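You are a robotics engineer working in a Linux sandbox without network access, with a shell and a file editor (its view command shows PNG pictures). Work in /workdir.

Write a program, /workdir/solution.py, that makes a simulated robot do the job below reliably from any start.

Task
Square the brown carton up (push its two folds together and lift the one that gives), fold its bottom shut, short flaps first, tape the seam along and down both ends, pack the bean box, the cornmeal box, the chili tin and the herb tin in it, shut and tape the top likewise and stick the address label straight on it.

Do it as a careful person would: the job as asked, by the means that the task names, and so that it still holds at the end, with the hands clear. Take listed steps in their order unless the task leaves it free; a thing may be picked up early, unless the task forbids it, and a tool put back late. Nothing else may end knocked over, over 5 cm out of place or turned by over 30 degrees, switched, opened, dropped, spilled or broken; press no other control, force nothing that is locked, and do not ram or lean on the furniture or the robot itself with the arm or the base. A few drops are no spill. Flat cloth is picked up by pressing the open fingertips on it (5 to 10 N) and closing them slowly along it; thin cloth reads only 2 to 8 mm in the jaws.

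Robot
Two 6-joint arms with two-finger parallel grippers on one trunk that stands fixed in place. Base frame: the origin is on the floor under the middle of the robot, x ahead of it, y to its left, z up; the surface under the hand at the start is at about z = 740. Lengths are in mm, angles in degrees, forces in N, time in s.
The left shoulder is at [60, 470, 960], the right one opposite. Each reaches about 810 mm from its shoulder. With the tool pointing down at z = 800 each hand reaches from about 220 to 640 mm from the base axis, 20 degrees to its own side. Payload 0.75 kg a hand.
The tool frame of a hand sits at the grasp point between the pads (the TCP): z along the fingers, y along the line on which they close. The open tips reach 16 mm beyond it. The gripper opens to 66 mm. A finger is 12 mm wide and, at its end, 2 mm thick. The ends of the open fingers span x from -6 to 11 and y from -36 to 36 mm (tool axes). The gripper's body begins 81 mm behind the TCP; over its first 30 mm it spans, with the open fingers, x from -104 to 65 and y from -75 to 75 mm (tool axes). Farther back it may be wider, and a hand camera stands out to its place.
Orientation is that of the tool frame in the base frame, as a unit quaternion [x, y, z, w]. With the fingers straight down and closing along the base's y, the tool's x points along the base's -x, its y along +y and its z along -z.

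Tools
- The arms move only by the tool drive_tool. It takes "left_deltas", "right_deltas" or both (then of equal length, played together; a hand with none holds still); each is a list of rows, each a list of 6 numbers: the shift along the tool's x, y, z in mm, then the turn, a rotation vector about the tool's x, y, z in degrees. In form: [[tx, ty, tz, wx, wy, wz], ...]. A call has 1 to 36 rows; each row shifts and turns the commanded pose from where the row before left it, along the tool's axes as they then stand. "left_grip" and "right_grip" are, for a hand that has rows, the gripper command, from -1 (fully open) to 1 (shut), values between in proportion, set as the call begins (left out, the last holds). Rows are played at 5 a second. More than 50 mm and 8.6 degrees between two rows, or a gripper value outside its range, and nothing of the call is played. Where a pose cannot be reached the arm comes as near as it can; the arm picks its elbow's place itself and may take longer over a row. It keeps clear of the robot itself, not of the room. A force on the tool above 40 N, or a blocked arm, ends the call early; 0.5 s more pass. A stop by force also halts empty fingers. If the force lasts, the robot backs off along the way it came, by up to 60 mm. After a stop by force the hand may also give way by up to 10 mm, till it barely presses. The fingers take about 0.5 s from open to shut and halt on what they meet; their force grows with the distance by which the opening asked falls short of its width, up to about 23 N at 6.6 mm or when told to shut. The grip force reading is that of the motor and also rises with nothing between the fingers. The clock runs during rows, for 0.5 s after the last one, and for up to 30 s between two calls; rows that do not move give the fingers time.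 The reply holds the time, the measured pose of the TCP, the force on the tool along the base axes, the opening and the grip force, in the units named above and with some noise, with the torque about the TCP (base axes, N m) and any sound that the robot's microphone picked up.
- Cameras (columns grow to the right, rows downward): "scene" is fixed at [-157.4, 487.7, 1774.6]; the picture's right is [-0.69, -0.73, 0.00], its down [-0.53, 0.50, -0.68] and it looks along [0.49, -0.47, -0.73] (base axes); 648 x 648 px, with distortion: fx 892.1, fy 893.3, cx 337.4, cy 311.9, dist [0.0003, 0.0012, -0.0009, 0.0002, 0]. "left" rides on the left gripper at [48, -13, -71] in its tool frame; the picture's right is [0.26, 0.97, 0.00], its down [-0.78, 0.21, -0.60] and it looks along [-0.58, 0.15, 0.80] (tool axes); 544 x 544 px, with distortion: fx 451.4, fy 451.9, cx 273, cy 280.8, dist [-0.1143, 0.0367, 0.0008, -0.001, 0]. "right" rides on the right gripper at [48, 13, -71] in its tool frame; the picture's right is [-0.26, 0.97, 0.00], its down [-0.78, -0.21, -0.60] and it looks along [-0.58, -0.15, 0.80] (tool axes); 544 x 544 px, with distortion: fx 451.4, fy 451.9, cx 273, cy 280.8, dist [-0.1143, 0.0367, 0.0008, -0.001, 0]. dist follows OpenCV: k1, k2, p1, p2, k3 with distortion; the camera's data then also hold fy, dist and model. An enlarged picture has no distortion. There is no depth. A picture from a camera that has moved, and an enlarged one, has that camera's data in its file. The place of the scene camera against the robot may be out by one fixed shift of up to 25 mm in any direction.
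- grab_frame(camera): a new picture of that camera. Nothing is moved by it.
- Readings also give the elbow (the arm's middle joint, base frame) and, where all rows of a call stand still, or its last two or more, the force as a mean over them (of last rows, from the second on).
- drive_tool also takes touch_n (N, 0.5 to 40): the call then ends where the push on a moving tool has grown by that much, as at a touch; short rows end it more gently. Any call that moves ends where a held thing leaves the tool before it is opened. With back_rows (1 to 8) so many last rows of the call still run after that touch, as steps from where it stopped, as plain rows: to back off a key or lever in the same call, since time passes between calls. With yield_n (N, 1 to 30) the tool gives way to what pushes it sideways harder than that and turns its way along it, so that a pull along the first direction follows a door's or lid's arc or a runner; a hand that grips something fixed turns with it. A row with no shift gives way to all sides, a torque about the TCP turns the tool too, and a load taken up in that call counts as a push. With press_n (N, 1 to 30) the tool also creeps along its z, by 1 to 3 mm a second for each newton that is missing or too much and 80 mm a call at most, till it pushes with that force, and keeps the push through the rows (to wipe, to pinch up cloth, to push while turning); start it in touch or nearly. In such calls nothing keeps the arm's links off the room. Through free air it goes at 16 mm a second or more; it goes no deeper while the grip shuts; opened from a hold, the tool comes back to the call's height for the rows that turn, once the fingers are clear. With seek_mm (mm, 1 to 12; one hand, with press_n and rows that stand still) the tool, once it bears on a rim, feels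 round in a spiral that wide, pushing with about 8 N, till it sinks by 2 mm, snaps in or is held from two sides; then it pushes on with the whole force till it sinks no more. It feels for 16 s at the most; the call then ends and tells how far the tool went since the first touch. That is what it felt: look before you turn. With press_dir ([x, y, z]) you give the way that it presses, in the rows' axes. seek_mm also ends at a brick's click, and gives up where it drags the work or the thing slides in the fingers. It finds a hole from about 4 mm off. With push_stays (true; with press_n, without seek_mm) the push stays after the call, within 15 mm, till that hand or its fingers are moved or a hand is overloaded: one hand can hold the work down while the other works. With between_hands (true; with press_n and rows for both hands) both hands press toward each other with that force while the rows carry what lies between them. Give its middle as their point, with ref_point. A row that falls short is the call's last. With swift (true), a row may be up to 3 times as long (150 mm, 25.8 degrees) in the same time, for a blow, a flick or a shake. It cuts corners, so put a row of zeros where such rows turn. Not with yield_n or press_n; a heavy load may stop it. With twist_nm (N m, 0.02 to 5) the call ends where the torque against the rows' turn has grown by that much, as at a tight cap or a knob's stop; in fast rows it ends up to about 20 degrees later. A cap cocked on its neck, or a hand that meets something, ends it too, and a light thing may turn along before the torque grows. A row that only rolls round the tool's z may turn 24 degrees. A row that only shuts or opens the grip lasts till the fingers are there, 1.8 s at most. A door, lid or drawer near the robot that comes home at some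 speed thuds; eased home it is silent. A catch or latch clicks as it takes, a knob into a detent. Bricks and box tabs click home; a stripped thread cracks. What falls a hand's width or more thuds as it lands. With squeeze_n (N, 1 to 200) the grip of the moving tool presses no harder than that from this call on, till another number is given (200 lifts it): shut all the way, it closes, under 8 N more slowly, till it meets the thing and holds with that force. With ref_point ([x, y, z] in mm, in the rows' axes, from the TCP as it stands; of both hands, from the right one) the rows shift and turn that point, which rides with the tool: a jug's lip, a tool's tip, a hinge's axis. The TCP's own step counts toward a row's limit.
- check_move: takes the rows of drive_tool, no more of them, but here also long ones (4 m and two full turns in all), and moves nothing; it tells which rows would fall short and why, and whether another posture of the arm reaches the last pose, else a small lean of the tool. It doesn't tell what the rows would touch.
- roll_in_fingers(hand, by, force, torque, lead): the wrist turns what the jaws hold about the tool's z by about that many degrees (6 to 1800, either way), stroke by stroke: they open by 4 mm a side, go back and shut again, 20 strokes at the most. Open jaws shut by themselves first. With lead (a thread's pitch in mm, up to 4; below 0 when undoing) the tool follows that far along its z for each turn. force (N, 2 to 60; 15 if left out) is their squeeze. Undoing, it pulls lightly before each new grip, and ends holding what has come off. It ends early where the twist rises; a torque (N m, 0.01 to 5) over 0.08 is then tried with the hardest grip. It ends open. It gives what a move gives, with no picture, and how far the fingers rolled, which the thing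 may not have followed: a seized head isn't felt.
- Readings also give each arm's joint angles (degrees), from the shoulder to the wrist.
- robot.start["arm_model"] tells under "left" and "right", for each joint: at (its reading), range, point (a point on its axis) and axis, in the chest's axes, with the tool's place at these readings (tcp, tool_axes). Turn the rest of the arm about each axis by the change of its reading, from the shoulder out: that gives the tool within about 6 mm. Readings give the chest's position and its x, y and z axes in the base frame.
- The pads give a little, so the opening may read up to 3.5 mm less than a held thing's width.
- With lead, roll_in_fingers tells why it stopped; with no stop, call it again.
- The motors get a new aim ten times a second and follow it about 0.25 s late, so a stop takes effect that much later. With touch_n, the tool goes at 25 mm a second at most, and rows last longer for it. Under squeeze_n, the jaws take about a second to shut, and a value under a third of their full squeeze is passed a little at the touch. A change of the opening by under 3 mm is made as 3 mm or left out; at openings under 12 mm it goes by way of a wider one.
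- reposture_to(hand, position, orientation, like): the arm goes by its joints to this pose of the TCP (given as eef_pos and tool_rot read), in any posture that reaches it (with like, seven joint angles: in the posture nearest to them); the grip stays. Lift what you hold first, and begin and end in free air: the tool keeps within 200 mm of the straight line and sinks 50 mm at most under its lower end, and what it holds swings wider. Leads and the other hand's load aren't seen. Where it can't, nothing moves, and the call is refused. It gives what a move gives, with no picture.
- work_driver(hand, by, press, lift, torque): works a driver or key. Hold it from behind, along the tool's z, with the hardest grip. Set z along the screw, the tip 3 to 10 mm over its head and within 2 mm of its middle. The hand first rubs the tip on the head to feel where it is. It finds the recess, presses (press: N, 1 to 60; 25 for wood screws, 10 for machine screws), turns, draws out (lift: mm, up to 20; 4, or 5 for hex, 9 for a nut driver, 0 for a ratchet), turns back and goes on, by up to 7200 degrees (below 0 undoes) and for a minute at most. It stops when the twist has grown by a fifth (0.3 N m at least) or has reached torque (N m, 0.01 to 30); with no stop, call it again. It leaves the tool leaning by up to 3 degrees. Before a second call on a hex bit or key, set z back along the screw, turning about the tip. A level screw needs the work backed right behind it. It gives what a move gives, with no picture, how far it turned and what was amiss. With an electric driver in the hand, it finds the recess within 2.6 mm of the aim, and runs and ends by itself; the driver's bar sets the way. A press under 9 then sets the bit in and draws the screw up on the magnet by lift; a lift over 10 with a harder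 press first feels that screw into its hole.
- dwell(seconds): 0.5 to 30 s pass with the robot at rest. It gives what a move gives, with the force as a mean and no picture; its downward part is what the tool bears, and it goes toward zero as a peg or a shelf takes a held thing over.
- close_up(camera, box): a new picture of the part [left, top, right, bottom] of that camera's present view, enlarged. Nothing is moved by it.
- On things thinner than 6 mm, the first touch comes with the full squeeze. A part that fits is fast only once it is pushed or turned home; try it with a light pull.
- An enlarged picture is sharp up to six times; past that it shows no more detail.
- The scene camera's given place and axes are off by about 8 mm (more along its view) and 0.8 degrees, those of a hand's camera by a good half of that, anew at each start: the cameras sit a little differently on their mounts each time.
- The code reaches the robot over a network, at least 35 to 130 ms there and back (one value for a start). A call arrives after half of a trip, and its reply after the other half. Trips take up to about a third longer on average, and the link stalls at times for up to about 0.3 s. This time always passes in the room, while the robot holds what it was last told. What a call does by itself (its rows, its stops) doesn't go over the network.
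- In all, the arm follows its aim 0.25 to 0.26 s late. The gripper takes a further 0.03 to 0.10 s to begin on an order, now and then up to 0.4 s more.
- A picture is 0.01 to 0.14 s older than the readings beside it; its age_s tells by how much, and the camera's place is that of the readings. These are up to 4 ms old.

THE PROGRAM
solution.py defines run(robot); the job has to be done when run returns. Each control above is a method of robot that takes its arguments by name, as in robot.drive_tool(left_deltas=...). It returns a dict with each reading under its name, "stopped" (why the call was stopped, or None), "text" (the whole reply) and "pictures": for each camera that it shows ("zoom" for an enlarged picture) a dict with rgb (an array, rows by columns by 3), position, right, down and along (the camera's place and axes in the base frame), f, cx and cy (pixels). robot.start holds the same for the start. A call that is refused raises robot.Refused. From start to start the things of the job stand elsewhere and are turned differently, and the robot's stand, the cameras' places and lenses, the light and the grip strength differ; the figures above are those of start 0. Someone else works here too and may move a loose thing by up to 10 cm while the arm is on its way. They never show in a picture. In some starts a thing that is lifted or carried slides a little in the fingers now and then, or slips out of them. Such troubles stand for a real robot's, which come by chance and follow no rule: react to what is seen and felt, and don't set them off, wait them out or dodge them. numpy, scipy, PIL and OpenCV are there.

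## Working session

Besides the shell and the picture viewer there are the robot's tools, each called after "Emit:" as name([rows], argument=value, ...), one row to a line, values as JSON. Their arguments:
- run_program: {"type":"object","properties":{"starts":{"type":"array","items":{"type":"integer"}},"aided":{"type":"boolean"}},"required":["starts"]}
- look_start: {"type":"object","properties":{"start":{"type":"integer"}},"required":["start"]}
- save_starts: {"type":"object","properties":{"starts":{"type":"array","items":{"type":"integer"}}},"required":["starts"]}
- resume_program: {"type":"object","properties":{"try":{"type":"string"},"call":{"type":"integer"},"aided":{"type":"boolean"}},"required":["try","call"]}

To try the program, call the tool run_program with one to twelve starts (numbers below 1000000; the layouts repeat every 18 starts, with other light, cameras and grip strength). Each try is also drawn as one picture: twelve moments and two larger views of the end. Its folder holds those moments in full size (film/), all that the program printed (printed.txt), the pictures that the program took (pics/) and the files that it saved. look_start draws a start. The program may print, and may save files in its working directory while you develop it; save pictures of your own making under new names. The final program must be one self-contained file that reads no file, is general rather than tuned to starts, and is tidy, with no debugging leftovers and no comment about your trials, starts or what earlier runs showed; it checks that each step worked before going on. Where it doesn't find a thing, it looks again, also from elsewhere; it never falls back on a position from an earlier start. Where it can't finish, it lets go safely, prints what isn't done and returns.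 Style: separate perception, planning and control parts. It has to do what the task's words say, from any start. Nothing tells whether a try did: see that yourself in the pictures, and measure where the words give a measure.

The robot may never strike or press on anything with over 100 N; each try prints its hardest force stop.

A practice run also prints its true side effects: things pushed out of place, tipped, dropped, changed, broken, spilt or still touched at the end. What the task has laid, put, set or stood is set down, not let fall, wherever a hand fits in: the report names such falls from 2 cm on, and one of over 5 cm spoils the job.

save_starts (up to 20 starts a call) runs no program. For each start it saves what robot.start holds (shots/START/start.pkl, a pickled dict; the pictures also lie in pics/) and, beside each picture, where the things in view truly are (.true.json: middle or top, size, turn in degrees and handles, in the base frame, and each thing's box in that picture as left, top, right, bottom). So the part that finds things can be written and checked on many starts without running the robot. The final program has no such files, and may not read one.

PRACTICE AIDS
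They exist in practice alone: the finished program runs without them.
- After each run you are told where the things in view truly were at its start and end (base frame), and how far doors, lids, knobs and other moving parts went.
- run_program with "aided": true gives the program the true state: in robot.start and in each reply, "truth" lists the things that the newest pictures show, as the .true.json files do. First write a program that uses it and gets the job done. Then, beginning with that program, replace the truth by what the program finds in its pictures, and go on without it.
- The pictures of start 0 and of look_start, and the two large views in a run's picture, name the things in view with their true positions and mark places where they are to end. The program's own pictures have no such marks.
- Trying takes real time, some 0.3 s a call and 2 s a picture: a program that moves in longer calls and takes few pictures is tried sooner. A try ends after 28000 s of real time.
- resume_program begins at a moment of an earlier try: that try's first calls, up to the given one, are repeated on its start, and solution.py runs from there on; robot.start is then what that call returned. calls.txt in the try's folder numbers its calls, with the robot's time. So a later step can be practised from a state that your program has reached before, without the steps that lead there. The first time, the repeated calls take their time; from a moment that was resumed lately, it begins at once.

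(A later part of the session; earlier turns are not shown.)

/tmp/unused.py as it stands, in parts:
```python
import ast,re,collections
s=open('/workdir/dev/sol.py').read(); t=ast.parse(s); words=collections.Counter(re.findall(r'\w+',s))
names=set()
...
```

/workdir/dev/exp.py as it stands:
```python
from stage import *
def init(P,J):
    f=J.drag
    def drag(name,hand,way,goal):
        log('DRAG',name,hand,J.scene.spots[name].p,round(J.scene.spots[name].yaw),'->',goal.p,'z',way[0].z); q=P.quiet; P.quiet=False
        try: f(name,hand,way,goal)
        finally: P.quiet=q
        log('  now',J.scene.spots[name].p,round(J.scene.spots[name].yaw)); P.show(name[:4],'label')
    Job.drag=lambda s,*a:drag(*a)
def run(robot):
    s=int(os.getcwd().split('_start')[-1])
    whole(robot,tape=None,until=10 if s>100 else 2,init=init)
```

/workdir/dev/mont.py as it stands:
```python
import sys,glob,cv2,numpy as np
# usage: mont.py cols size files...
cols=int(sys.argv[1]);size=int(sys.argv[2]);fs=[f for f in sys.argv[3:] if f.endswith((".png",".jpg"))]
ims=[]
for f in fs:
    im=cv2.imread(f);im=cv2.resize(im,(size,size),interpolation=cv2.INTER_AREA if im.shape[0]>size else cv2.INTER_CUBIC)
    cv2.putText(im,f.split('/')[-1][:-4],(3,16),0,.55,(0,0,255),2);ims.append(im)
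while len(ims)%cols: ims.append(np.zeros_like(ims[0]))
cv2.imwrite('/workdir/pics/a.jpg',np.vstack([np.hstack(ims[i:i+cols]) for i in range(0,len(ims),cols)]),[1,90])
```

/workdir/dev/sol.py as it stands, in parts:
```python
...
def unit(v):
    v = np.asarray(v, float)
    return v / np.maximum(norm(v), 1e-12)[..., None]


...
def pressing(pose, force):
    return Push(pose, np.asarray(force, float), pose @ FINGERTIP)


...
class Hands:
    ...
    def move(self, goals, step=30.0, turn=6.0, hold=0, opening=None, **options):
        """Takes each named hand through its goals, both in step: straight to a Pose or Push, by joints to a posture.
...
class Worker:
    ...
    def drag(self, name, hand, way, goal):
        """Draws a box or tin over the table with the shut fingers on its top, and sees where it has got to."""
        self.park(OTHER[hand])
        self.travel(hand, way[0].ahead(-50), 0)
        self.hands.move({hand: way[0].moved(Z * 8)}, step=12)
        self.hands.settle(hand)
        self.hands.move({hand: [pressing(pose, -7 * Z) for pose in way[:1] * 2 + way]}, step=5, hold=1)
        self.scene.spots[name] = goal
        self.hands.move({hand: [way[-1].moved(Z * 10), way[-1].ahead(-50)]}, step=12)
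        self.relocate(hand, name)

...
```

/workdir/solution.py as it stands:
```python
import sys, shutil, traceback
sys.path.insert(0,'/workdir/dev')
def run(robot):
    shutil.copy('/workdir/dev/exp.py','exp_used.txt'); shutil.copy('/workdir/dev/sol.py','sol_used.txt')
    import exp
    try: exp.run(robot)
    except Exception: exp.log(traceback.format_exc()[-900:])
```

```bash
cd /workdir; for d in $(ls -d runs/{09,10,11}*_start* | awk -F_start '$2%18==12 || $2%18==14|| $2%18==11|| $2%18==16'); do [ -f $d/log.txt ] && echo $d $(awk '/before 02square/{exit} /STOP/{print $2,$3,$4,$5,$6,$7,$10,$11,$12";"}' $d/log.txt); done; ./py dev/mont.py 4 400 $(ls runs/121_start66/v0*.jpg | sed -n '30,41p')
```

```text
runs/099_start12
runs/101_start11
runs/101_start12 154 stopped in row 18 (left arm was blocked;; 182 stopped in row 2 (left force on the; 199 stopped in row 3 (left force on the; 213 stopped in row 3 (left force on the; 226 stopped in row 4 (left force on the; 239 stopped in row 4 (left force on the;
runs/104_start30 91 stopped in row 5 (left held thing left;
runs/104_start32
runs/104_start34
runs/108_start48
runs/108_start50
runs/109_start66 88 stopped in row 5 (left held thing left;
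runs/109_start68
runs/109_start70 76 stopped in row 5 (left held thing left;
runs/110_start70 88 stopped in row 5 (left held thing left;
runs/111_start70
runs/112_start70
runs/114_start83
runs/117_start106
runs/118_start106
```

View /workdir/pics/a.jpg

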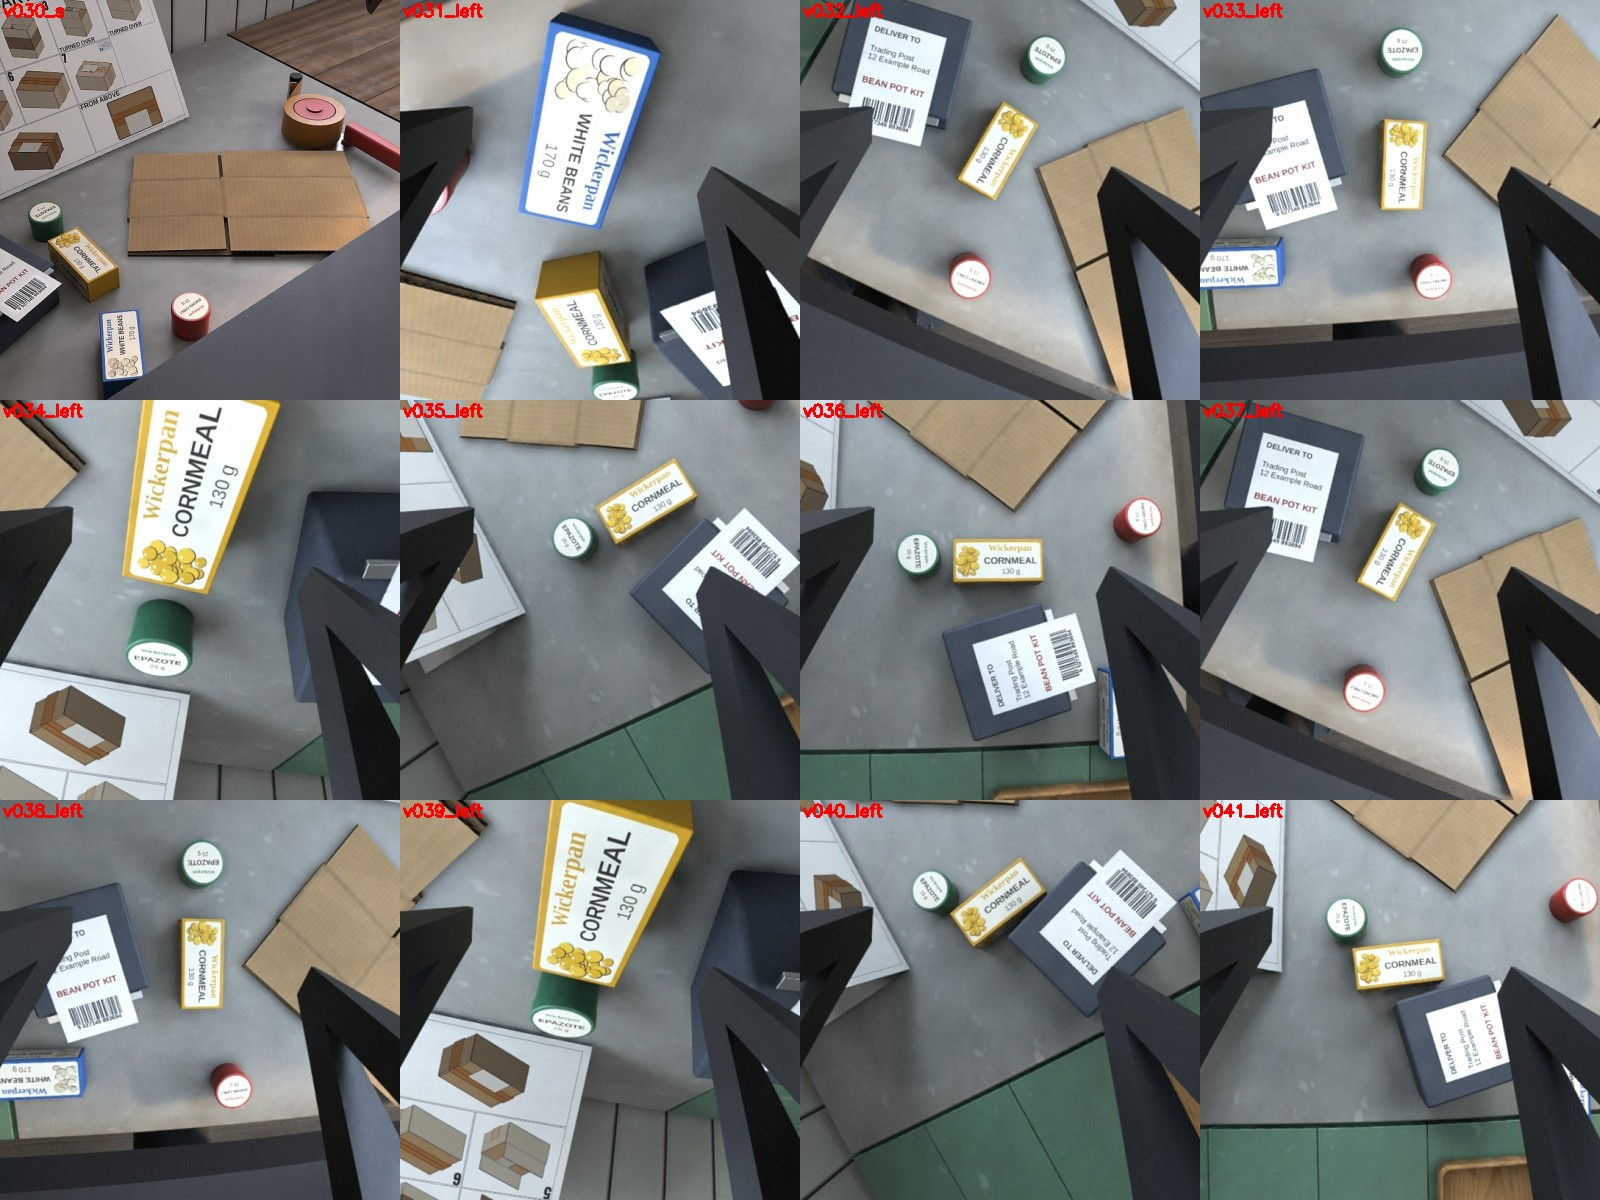

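```bash
cd /workdir; cat > /tmp/e3.py <<'E'
import sys; sys.path.insert(0,'/workdir/dev'); from ed import *
P='/workdir/parts/'
sub(P+'65_skills.py','''        self.hands.move({hand: [pressing(pose, -7 * Z) for pose in way[:1] * 2 + way]}, step=5, hold=1)
''','''        force = 4 * unit(way[-1].p - way[0].p) - 7 * Z
        self.hands.move({hand: [pressing(way[0], -7 * Z)] * 3 + [pressing(pose, force) for pose in way[1:]]},
                        step=5, hold=2)
''')
E
./py /tmp/e3.py; ./build; awk 'length>120' dev/sol.py; ./py /tmp/unused.py
```

```text
once: ['__matmul__']
attrs never read set()
func unused run
```

Emit:
run_program(starts=[116,117], aided=true)

```text
start 116: the program ran to its end; ended at 1009 s after 544 calls; force stops 0; side effects: none; picture: runs/122_start116/film.png
truly, at the start (base frame, mm): brown carton middle [358.0, -148.0, 742.0], turned -72.0 degrees; bean box middle [332.0, 81.0, 760.0], turned 31.0 degrees; brown carton inside top [315.0, -162.0, 818.0], turned -72.0 degrees; cornmeal box middle [551.0, 53.0, 760.0], turned -38.0 degrees; chili tin middle [286.0, 200.0, 760.0], turned -13.0 degrees; herb tin middle [469.0, 187.0, 760.0], turned -32.0 degrees; address label middle [573.0, 202.0, 815.0], turned -89.0 degrees; brown carton left bottom flap middle [266.0, -141.0, 748.0], turned to 0.0 degrees (shut 90.0, open 0.0); label feeder middle [599.0, 202.0, 777.0], turned -89.0 degrees; brown carton left wall middle [347.0, -115.0, 748.0], turned to 2.0 degrees (shut 90.0, open 0.0); brown carton front bottom flap middle [273.0, -176.0, 742.0], turned to 0.0 degrees (shut 90.0, open 0.0); wooden tray middle [397.0, 440.0, 752.0], turned -90.0 degrees; brown carton left top flap middle [428.0, -89.0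, 748.0], turned to 0.0 degrees (shut 90.0, open 0.0); brown carton front top flap middle [442.0, -121.0, 742.0], turned to 0.0 degrees (shut 90.0, open 0.0); brown carton back bottom flap middle [319.0, -318.0, 751.0], turned to 0.0 degrees (shut 90.0, open 0.0); brown carton back wall middle [403.0, -291.0, 751.0], turned to 178.0 degrees (shut 90.0, open 0.0)
truly, at the end (base frame, mm): brown carton middle [401.0, -84.0, 792.0], turned -3.0 degrees; bean box middle [360.0, -120.0, 767.0], turned 176.0 degrees; brown carton inside top [397.0, -161.0, 748.0], turned -3.0 degrees; cornmeal box middle [354.0, -194.0, 767.0], turned 174.0 degrees; chili tin middle [455.0, -121.0, 767.0], turned -73.0 degrees; herb tin middle [448.0, -197.0, 767.0], turned -98.0 degrees; address label middle [573.0, 202.0, 815.0], turned -89.0 degrees; brown carton back top flap middle [398.0, -257.0, 876.0], turned to -30.9 degrees (shut 90.0, open 0.0); brown carton right top flap middle [512.0, -166.0, 877.0], turned to 0.0 degrees (shut 90.0, open 0.0); brown carton front top flap middle [402.0, -68.0, 878.0], turned to -24.7 degrees (shut 90.0, open 0.0); brown carton left top flap middle [289.0, -155.0, 877.0], turned to 0.0 degrees (shut 90.0, open 0.0); brown carton back wall middle [399.0, -238.0, 792.0], turned to 92.3 degrees (shut 90.0, open 0.0); brown carton right wall middle [512.0, -167.0, 792.0], turned to 87.7 degrees (shut 90.0, open 0.0); brown carton left wall middle [289.0, -155.0, 792.0], turned to 87.7 degrees (shut 90.0, open 0.0); brown carton right bottom flap middle [474.0, -166.0, 746.0], turned to 89.9 degrees (shut 90.0, open 0.0); brown carton back bottom flap middle [401.0, -199.0, 742.0], turned to 90.2 degrees (shut 90.0, open 0.0)
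truly, parts that move: brown carton left bottom flap turns from 90 (shut) to 0 (open) degrees: 0 at the start, 0 to 137.5 on the way, 89.9 at the end; brown carton left wall turns from 90 (shut) to 0 (open) degrees: 2 at the start, 2 to 135 on the way, 87.7 at the end; brown carton front bottom flap turns from 90 (shut) to 0 (open) degrees: 0 at the start, -0.4 to 90.4 on the way, 90.2 at the end; brown carton left top flap turns from 90 (shut) to 0 (open) degrees: 0 at the start, 0 to 0 on the way, 0 at the end; brown carton front top flap turns from 90 (shut) to 0 (open) degrees: 0 at the start, -53.2 to 2.1 on the way, -24.7 at the end; brown carton back bottom flap turns from 90 (shut) to 0 (open) degrees: 0 at the start, -1.1 to 90.4 on the way, 90.2 at the end; brown carton back wall turns from 90 (shut) to 0 (open) degrees: 178 at the start, 45 to 178 on the way, 92.3 at the end; brown carton right bottom flap turns from 90 (shut) to 0 (open) degrees: -0 at the start, -3.1 to 139.8 on the way, 89.9 at the end

start 117: the program ran to its end; ended at 895 s after 473 calls; force stops 0; side effects: none; picture: runs/122_start117/film.png
truly, at the start (base frame, mm): brown carton middle [389.0, -235.0, 742.0], turned -118.0 degrees; bean box middle [282.0, -37.0, 760.0], turned -14.0 degrees; brown carton inside top [350.0, -214.0, 818.0], turned -118.0 degrees; cornmeal box middle [427.0, -15.0, 760.0], turned 56.0 degrees; chili tin middle [262.0, 57.0, 760.0], turned 108.0 degrees; herb tin middle [442.0, 104.0, 760.0], turned -178.0 degrees; address label middle [570.0, 36.0, 815.0], turned -102.0 degrees; brown carton left wall middle [406.0, -204.0, 748.0], turned to 2.0 degrees (shut 90.0, open 0.0); brown carton left bottom flap middle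 [331.0, -164.0, 748.0], turned to 0.0 degrees (shut 90.0, open 0.0); brown carton front bottom flap middle [311.0, -193.0, 742.0], turned to 0.0 degrees (shut 90.0, open 0.0); brown carton left top flap middle [481.0, -244.0, 748.0], turned to 0.0 degrees (shut 90.0, open 0.0); brown carton front top flap middle [468.0, -277.0, 742.0], turned to 0.0 degrees (shut 90.0, open 0.0); brown carton back wall middle [318.0, -367.0, 751.0], turned to 178.0 degrees (shut 90.0, open 0.0); brown carton back bottom flap middle [240.0, -325.0, 751.0], turned to 0.0 degrees (shut 90.0, open 0.0); brown carton back top flap middle [397.0, -409.0, 751.0], turned to 0.0 degrees (shut 90.0, open 0.0); wooden tray middle [347.0, 340.0, 752.0], turned -90.0 degrees
truly, at the end (base frame, mm): brown carton middle [400.0, -81.0, 792.0], turned -2.0 degrees; bean box middle [353.0, -120.0, 767.0], turned 176.0 degrees; brown carton inside top [397.0, -158.0, 748.0], turned -2.0 degrees; cornmeal box middle [350.0, -193.0, 767.0], turned 178.0 degrees; chili tin middle [450.0, -130.0, 767.0], turned -74.0 degrees; herb tin middle [452.0, -199.0, 767.0], turned 150.0 degrees; address label middle [570.0, 36.0, 815.0], turned -102.0 degrees; brown carton back top flap middle [399.0, -254.0, 876.0], turned to -30.3 degrees (shut 90.0, open 0.0); brown carton right top flap middle [512.0, -163.0, 877.0], turned to 0.0 degrees (shut 90.0, open 0.0); brown carton front top flap middle [401.0, -65.0, 877.0], turned to -25.7 degrees (shut 90.0, open 0.0); brown carton left top flap middle [288.0, -153.0, 877.0], turned to 0.0 degrees (shut 90.0, open 0.0); brown carton back wall middle [400.0, -235.0, 792.0], turned to 92.4 degrees (shut 90.0, open 0.0); brown carton right wall middle [512.0,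 -163.0, 792.0], turned to 87.6 degrees (shut 90.0, open 0.0); brown carton left wall middle [288.0, -153.0, 792.0], turned to 87.6 degrees (shut 90.0, open 0.0); brown carton right bottom flap middle [474.0, -163.0, 746.0], turned to 89.9 degrees (shut 90.0, open 0.0); brown carton back bottom flap middle [401.0, -197.0, 742.0], turned to 90.2 degrees (shut 90.0, open 0.0)
truly, parts that move: brown carton left wall turns from 90 (shut) to 0 (open) degrees: 2 at the start, 2 to 135 on the way, 87.6 at the end; brown carton left bottom flap turns from 90 (shut) to 0 (open) degrees: 0 at the start, 0 to 140.6 on the way, 89.9 at the end; brown carton front bottom flap turns from 90 (shut) to 0 (open) degrees: 0 at the start, 0 to 90.4 on the way, 90.2 at the end; brown carton left top flap turns from 90 (shut) to 0 (open) degrees: 0 at the start, 0 to 0 on the way, 0 at the end; brown carton front top flap turns from 90 (shut) to 0 (open) degrees: 0 at the start, -55 to 2.8 on the way, -25.7 at the end; brown carton back wall turns from 90 (shut) to 0 (open) degrees: 178 at the start, 45 to 178 on the way, 92.4 at the end; brown carton back bottom flap turns from 90 (shut) to 0 (open) degrees: 0 at the start, -1.5 to 90.3 on the way, 90.2 at the end; brown carton back top flap turns from 90 (shut) to 0 (open) degrees: 0 at the start, -63.3 to 3.9 on the way, -30.3 at the end
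```

```bash
cd /workdir; for s in 116 117; do echo == $s; grep -A14 "^DRAG" runs/122_start$s/log.txt | grep -v "^#.*op 66" | cut -c1-150; grep "STOP\|TROUBLE\|Error" runs/122_start$s/log.txt | cut -c1-150; done; ./build; cp dev/sol.py solution.py
```

```text
== 116
== 117
```

```bash
cd /workdir; cmp dev/sol.py solution.py && grep -c "def loosen" solution.py; timeout 20 ./py dev/proof.py 120; cp pics/a.jpg pics/proof120.jpg
```

```text
1
120_start111 89 [(210, 317), (535, 645)]
120_start112 100 [(265, 374), (603, 709)]
120_start113 107 [(289, 394), (407, 472), (697, 804)]
120_start115 109 [(268, 379), (396, 456), (659, 768)]
120_start116 97 [(208, 317), (332, 401)]
120_start117 125 [(243, 354), (664, 770), (785, 848)]
```

Emit:
run_program(starts=[133,120])

```text
start 133: the program ran to its end; ended at 1357 s after 700 calls; force stops 0; side effects: none; picture: runs/123_start133/film.png
truly, at the start (base frame, mm): brown carton middle [436.0, -179.0, 742.0], turned -114.0 degrees; bean box middle [323.0, -5.0, 760.0], turned 1.0 degrees; brown carton inside top [395.0, -161.0, 818.0], turned -114.0 degrees; cornmeal box middle [574.0, 22.0, 760.0], turned -19.0 degrees; chili tin middle [454.0, 194.0, 760.0], turned -90.0 degrees; herb tin middle [465.0, 45.0, 760.0], turned 145.0 degrees; address label middle [552.0, 143.0, 815.0], turned -90.0 degrees; label feeder middle [578.0, 142.0, 777.0], turned -90.0 degrees; brown carton left bottom flap middle [373.0, -112.0, 748.0], turned to 0.0 degrees (shut 90.0, open 0.0); brown carton front bottom flap middle [355.0, -142.0, 742.0], turned to 0.0 degrees (shut 90.0, open 0.0); brown carton back bottom flap middle [293.0, -279.0, 751.0], turned to 0.0 degrees (shut 90.0, open 0.0); wooden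 tray middle [397.0, 390.0, 752.0], turned -90.0 degrees; brown carton left wall middle [450.0, -147.0, 748.0], turned to 2.0 degrees (shut 90.0, open 0.0); brown carton right bottom flap middle [282.0, -312.0, 744.0], turned to -0.0 degrees (shut 90.0, open 0.0); brown carton back wall middle [374.0, -316.0, 751.0], turned to 178.0 degrees (shut 90.0, open 0.0); brown carton right wall middle [359.0, -348.0, 744.0], turned to 2.0 degrees (shut 90.0, open 0.0)
truly, at the end (base frame, mm): brown carton middle [413.0, -78.0, 792.0], turned -3.0 degrees; address label middle [417.0, -125.0, 845.0], turned -94.0 degrees; red tape gun middle [448.0, -554.0, 769.0], turned 8.0 degrees; wooden tray middle [397.0, 390.0, 752.0], turned -90.0 degrees; brown carton back wall middle [407.0, -232.0, 792.0], turned to 90.5 degrees (shut 90.0, open 0.0); brown carton back top flap middle [408.0, -194.0, 843.0], turned to 90.3 degrees (shut 90.0, open 0.0); brown carton left top flap middle [336.0, -151.0, 839.0], turned to 90.0 degrees (shut 90.0, open 0.0); brown carton right top flap middle [483.0, -159.0, 839.0], turned to 90.0 degrees (shut 90.0, open 0.0); lunch tin middle [320.0, 870.0, 760.0], turned -90.0 degrees; brown carton left wall middle [298.0, -150.0, 792.0], turned to 89.5 degrees (shut 90.0, open 0.0); brown carton front top flap middle [411.0, -116.0, 843.0], turned to 90.3 degrees (shut 90.0, open 0.0)
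truly, parts that move: brown carton left bottom flap turns from 90 (shut) to 0 (open) degrees: 0 at the start, 0 to 140.9 on the way, 89.7 at the end; brown carton front bottom flap turns from 90 (shut) to 0 (open) degrees: 0 at the start, 0 to 90.4 on the way, 90 at the end; brown carton back bottom flap turns from 90 (shut) to 0 (open) degrees: 0 at the start, -1.1 to 90.3 on the way, 90 at the end; brown carton left wall turns from 90 (shut) to 0 (open) degrees: 2 at the start, 2 to 135 on the way, 89.5 at the end; brown carton right bottom flap turns from 90 (shut) to 0 (open) degrees: -0 at the start, -2.5 to 140.2 on the way, 89.7 at the end; brown carton back wall turns from 90 (shut) to 0 (open) degrees: 178 at the start, 45 to 178 on the way, 90.5 at the end; brown carton right wall turns from 90 (shut) to 0 (open) degrees: 2 at the start, 2 to 135 on the way, 89.5 at the end; brown carton right top flap turns from 90 (shut) to 0 (open) degrees: -0 at the start, -0 to 131.9 on the way, 90 at the end
The carton is packed, taped and labelled.

start 120: the program ran to its end; ended at 1994 s after 1043 calls; force stops 0; side effects: none; picture: runs/123_start120/film.png
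truly, at the start (base frame, mm): brown carton middle [448.0, -227.0, 742.0], turned -129.0 degrees; bean box middle [263.0, 52.0, 760.0], turned -32.0 degrees; brown carton inside top [413.0, -200.0, 818.0], turned -129.0 degrees; cornmeal box middle [425.0, 4.0, 760.0], turned 179.0 degrees; chili tin middle [257.0, -51.0, 760.0], turned 94.0 degrees; herb tin middle [534.0, -2.0, 760.0], turned 95.0 degrees; address label middle [406.0, 122.0, 815.0], turned -74.0 degrees; brown carton back bottom flap middle [285.0, -289.0, 751.0], turned to 0.0 degrees (shut 90.0, open 0.0); brown carton front bottom flap middle [378.0, -172.0, 742.0], turned to 0.0 degrees (shut 90.0, open 0.0); brown carton back wall middle [354.0, -345.0, 751.0], turned to 178.0 degrees (shut 90.0, open 0.0); brown carton left bottom flap middle [403.0, -147.0, 748.0], turned to 0.0 degrees (shut 90.0, open 0.0); label feeder middle [431.0, 129.0, 777.0], turned -74.0 degrees; brown carton right bottom flap middle [266.0, -319.0, 744.0], turned to -0.0 degrees (shut 90.0, open 0.0); brown carton left wall middle [470.0, -200.0, 748.0], turned to 2.0 degrees (shut 90.0, open 0.0); brown carton right wall middle [332.0, -372.0, 744.0], turned to 2.0 degrees (shut 90.0, open 0.0); brown carton back top flap middle [424.0, -400.0, 751.0], turned to 0.0 degrees (shut 90.0, open 0.0)
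truly, at the end (base frame, mm): brown carton middle [401.0, -85.0, 792.0], turned -3.0 degrees; address label middle [407.0, -129.0, 845.0], turned -94.0 degrees; red tape gun middle [440.0, -525.0, 769.0], turned -1.0 degrees; wooden tray middle [347.0, 390.0, 752.0], turned -90.0 degrees; brown carton back wall middle [393.0, -238.0, 792.0], turned to 90.5 degrees (shut 90.0, open 0.0); brown carton back top flap middle [395.0, -200.0, 843.0], turned to 90.3 degrees (shut 90.0, open 0.0); brown carton left top flap middle [323.0, -157.0, 839.0], turned to 90.0 degrees (shut 90.0, open 0.0); brown carton back bottom flap middle [395.0, -200.0, 742.0], turned to 90.0 degrees (shut 90.0, open 0.0); brown carton front top flap middle [399.0, -123.0, 843.0], turned to 90.3 degrees (shut 90.0, open 0.0); brown carton left wall middle [285.0, -155.0, 792.0], turned to 89.5 degrees (shut 90.0, open 0.0); lunch tin middle [270.0, 870.0, 760.0], turned -90.0 degrees
truly, parts that move: brown carton back bottom flap turns from 90 (shut) to 0 (open) degrees: 0 at the start, -1.4 to 90.4 on the way, 90 at the end; brown carton front bottom flap turns from 90 (shut) to 0 (open) degrees: 0 at the start, 0 to 90.3 on the way, 90 at the end; brown carton back wall turns from 90 (shut) to 0 (open) degrees: 178 at the start, 45 to 178 on the way, 90.5 at the end; brown carton left bottom flap turns from 90 (shut) to 0 (open) degrees: 0 at the start, 0 to 140.8 on the way, 89.7 at the end; brown carton right bottom flap turns from 90 (shut) to 0 (open) degrees: -0 at the start, -3.3 to 137.1 on the way, 89.7 at the end; brown carton left wall turns from 90 (shut) to 0 (open) degrees: 2 at the start, 2 to 135 on the way, 89.5 at the end; brown carton right wall turns from 90 (shut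) to 0 (open) degrees: 2 at the start, 2 to 135 on the way, 89.5 at the end; brown carton back top flap turns from 90 (shut) to 0 (open) degrees: 0 at the start, -63.1 to 90.3 on the way, 90.3 at the end
The carton is packed, taped and labelled.
```

```bash
cd /workdir; cat runs/123_start*/printed.txt; timeout 20 ./py dev/proof.py 123; cp pics/a.jpg pics/proof123.jpg; for d in runs/123_start*; do echo $d; grep -c reposture $d/calls.txt; done
```

```text
The carton is packed, taped and labelled.
The carton is packed, taped and labelled.
123_start120 137 [(261, 401), (416, 472), (487, 545), (563, 625), (640, 710), (944, 1045)]
123_start133 105 [(277, 386), (605, 716)]
runs/123_start120
21
runs/123_start133
10
```

View /workdir/pics/proof120.jpg

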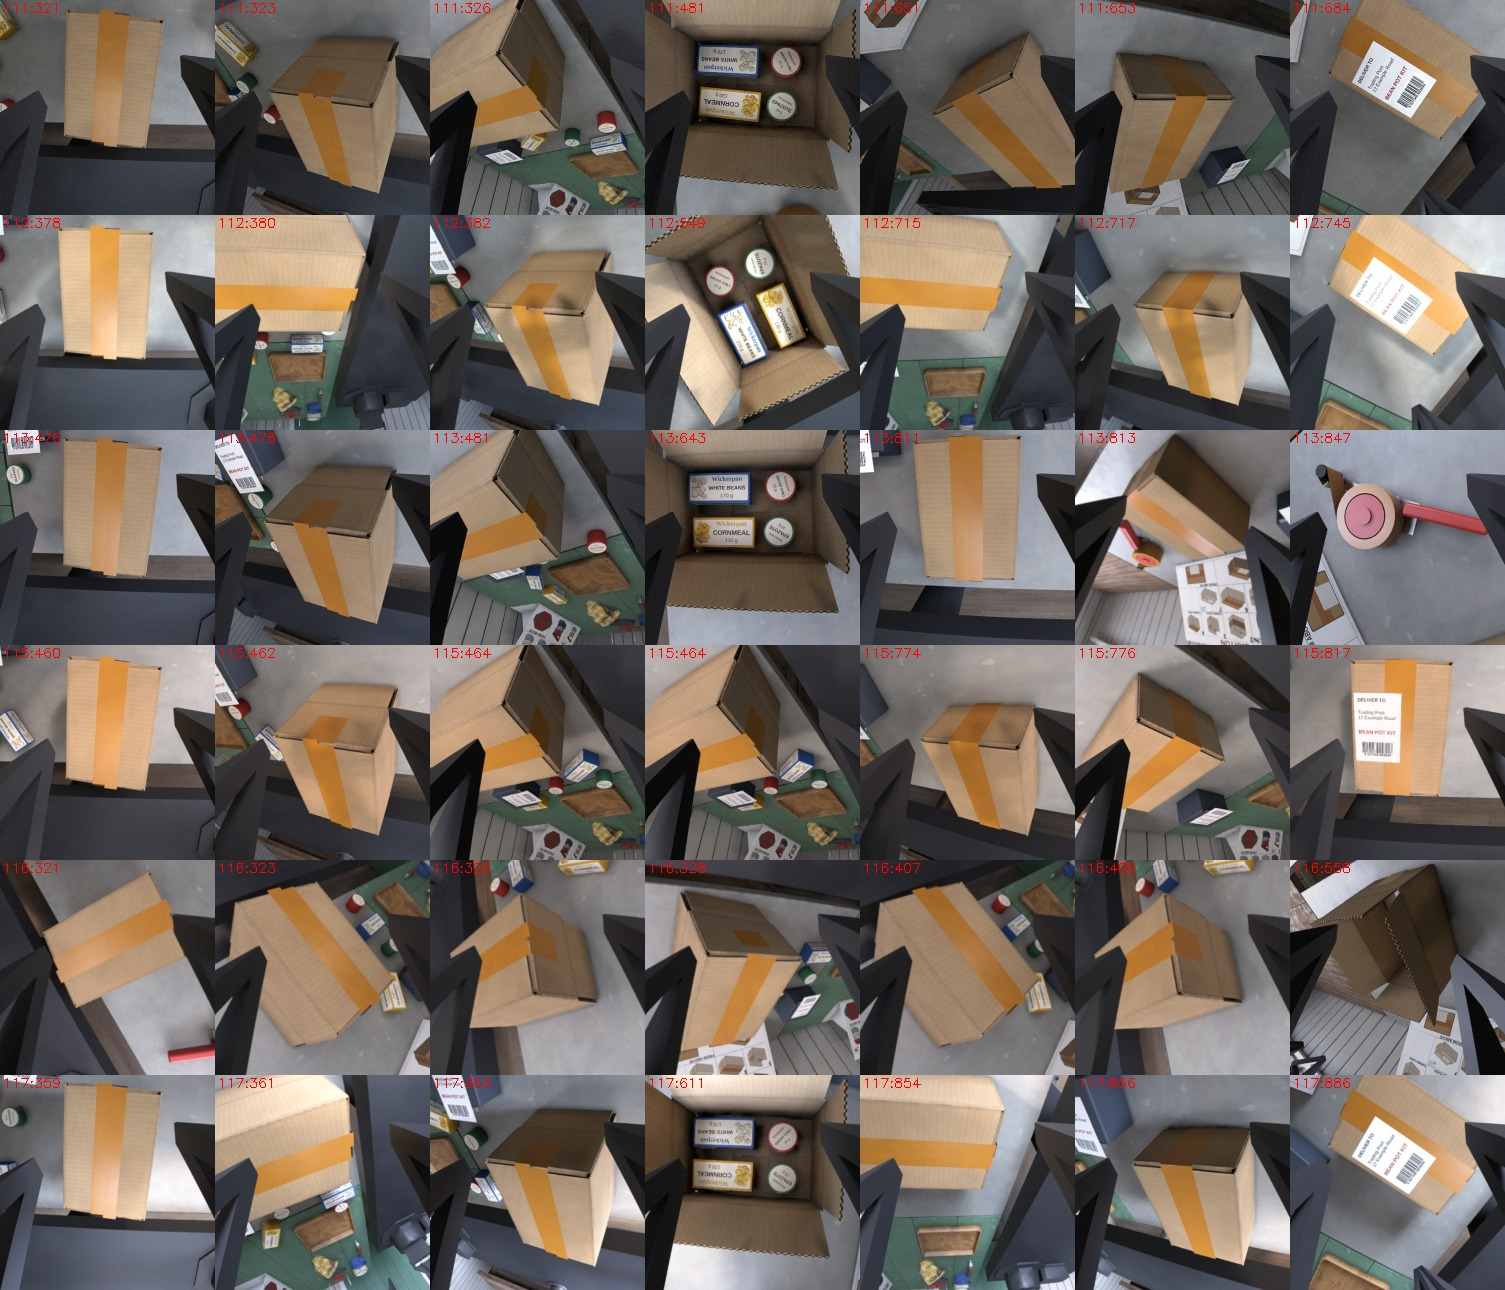

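View /workdir/pics/proof123.jpg

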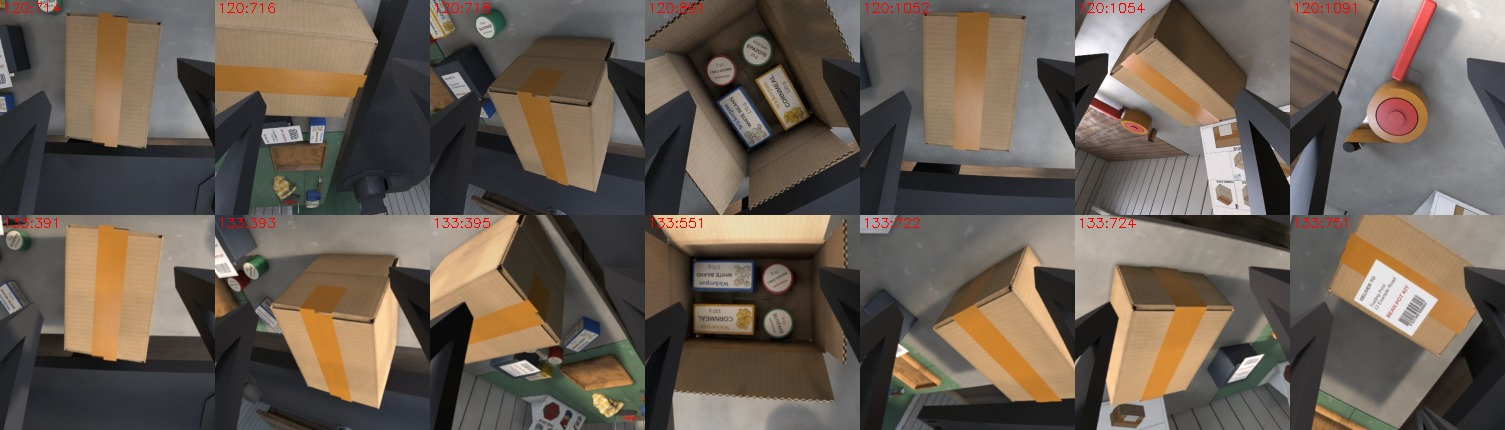

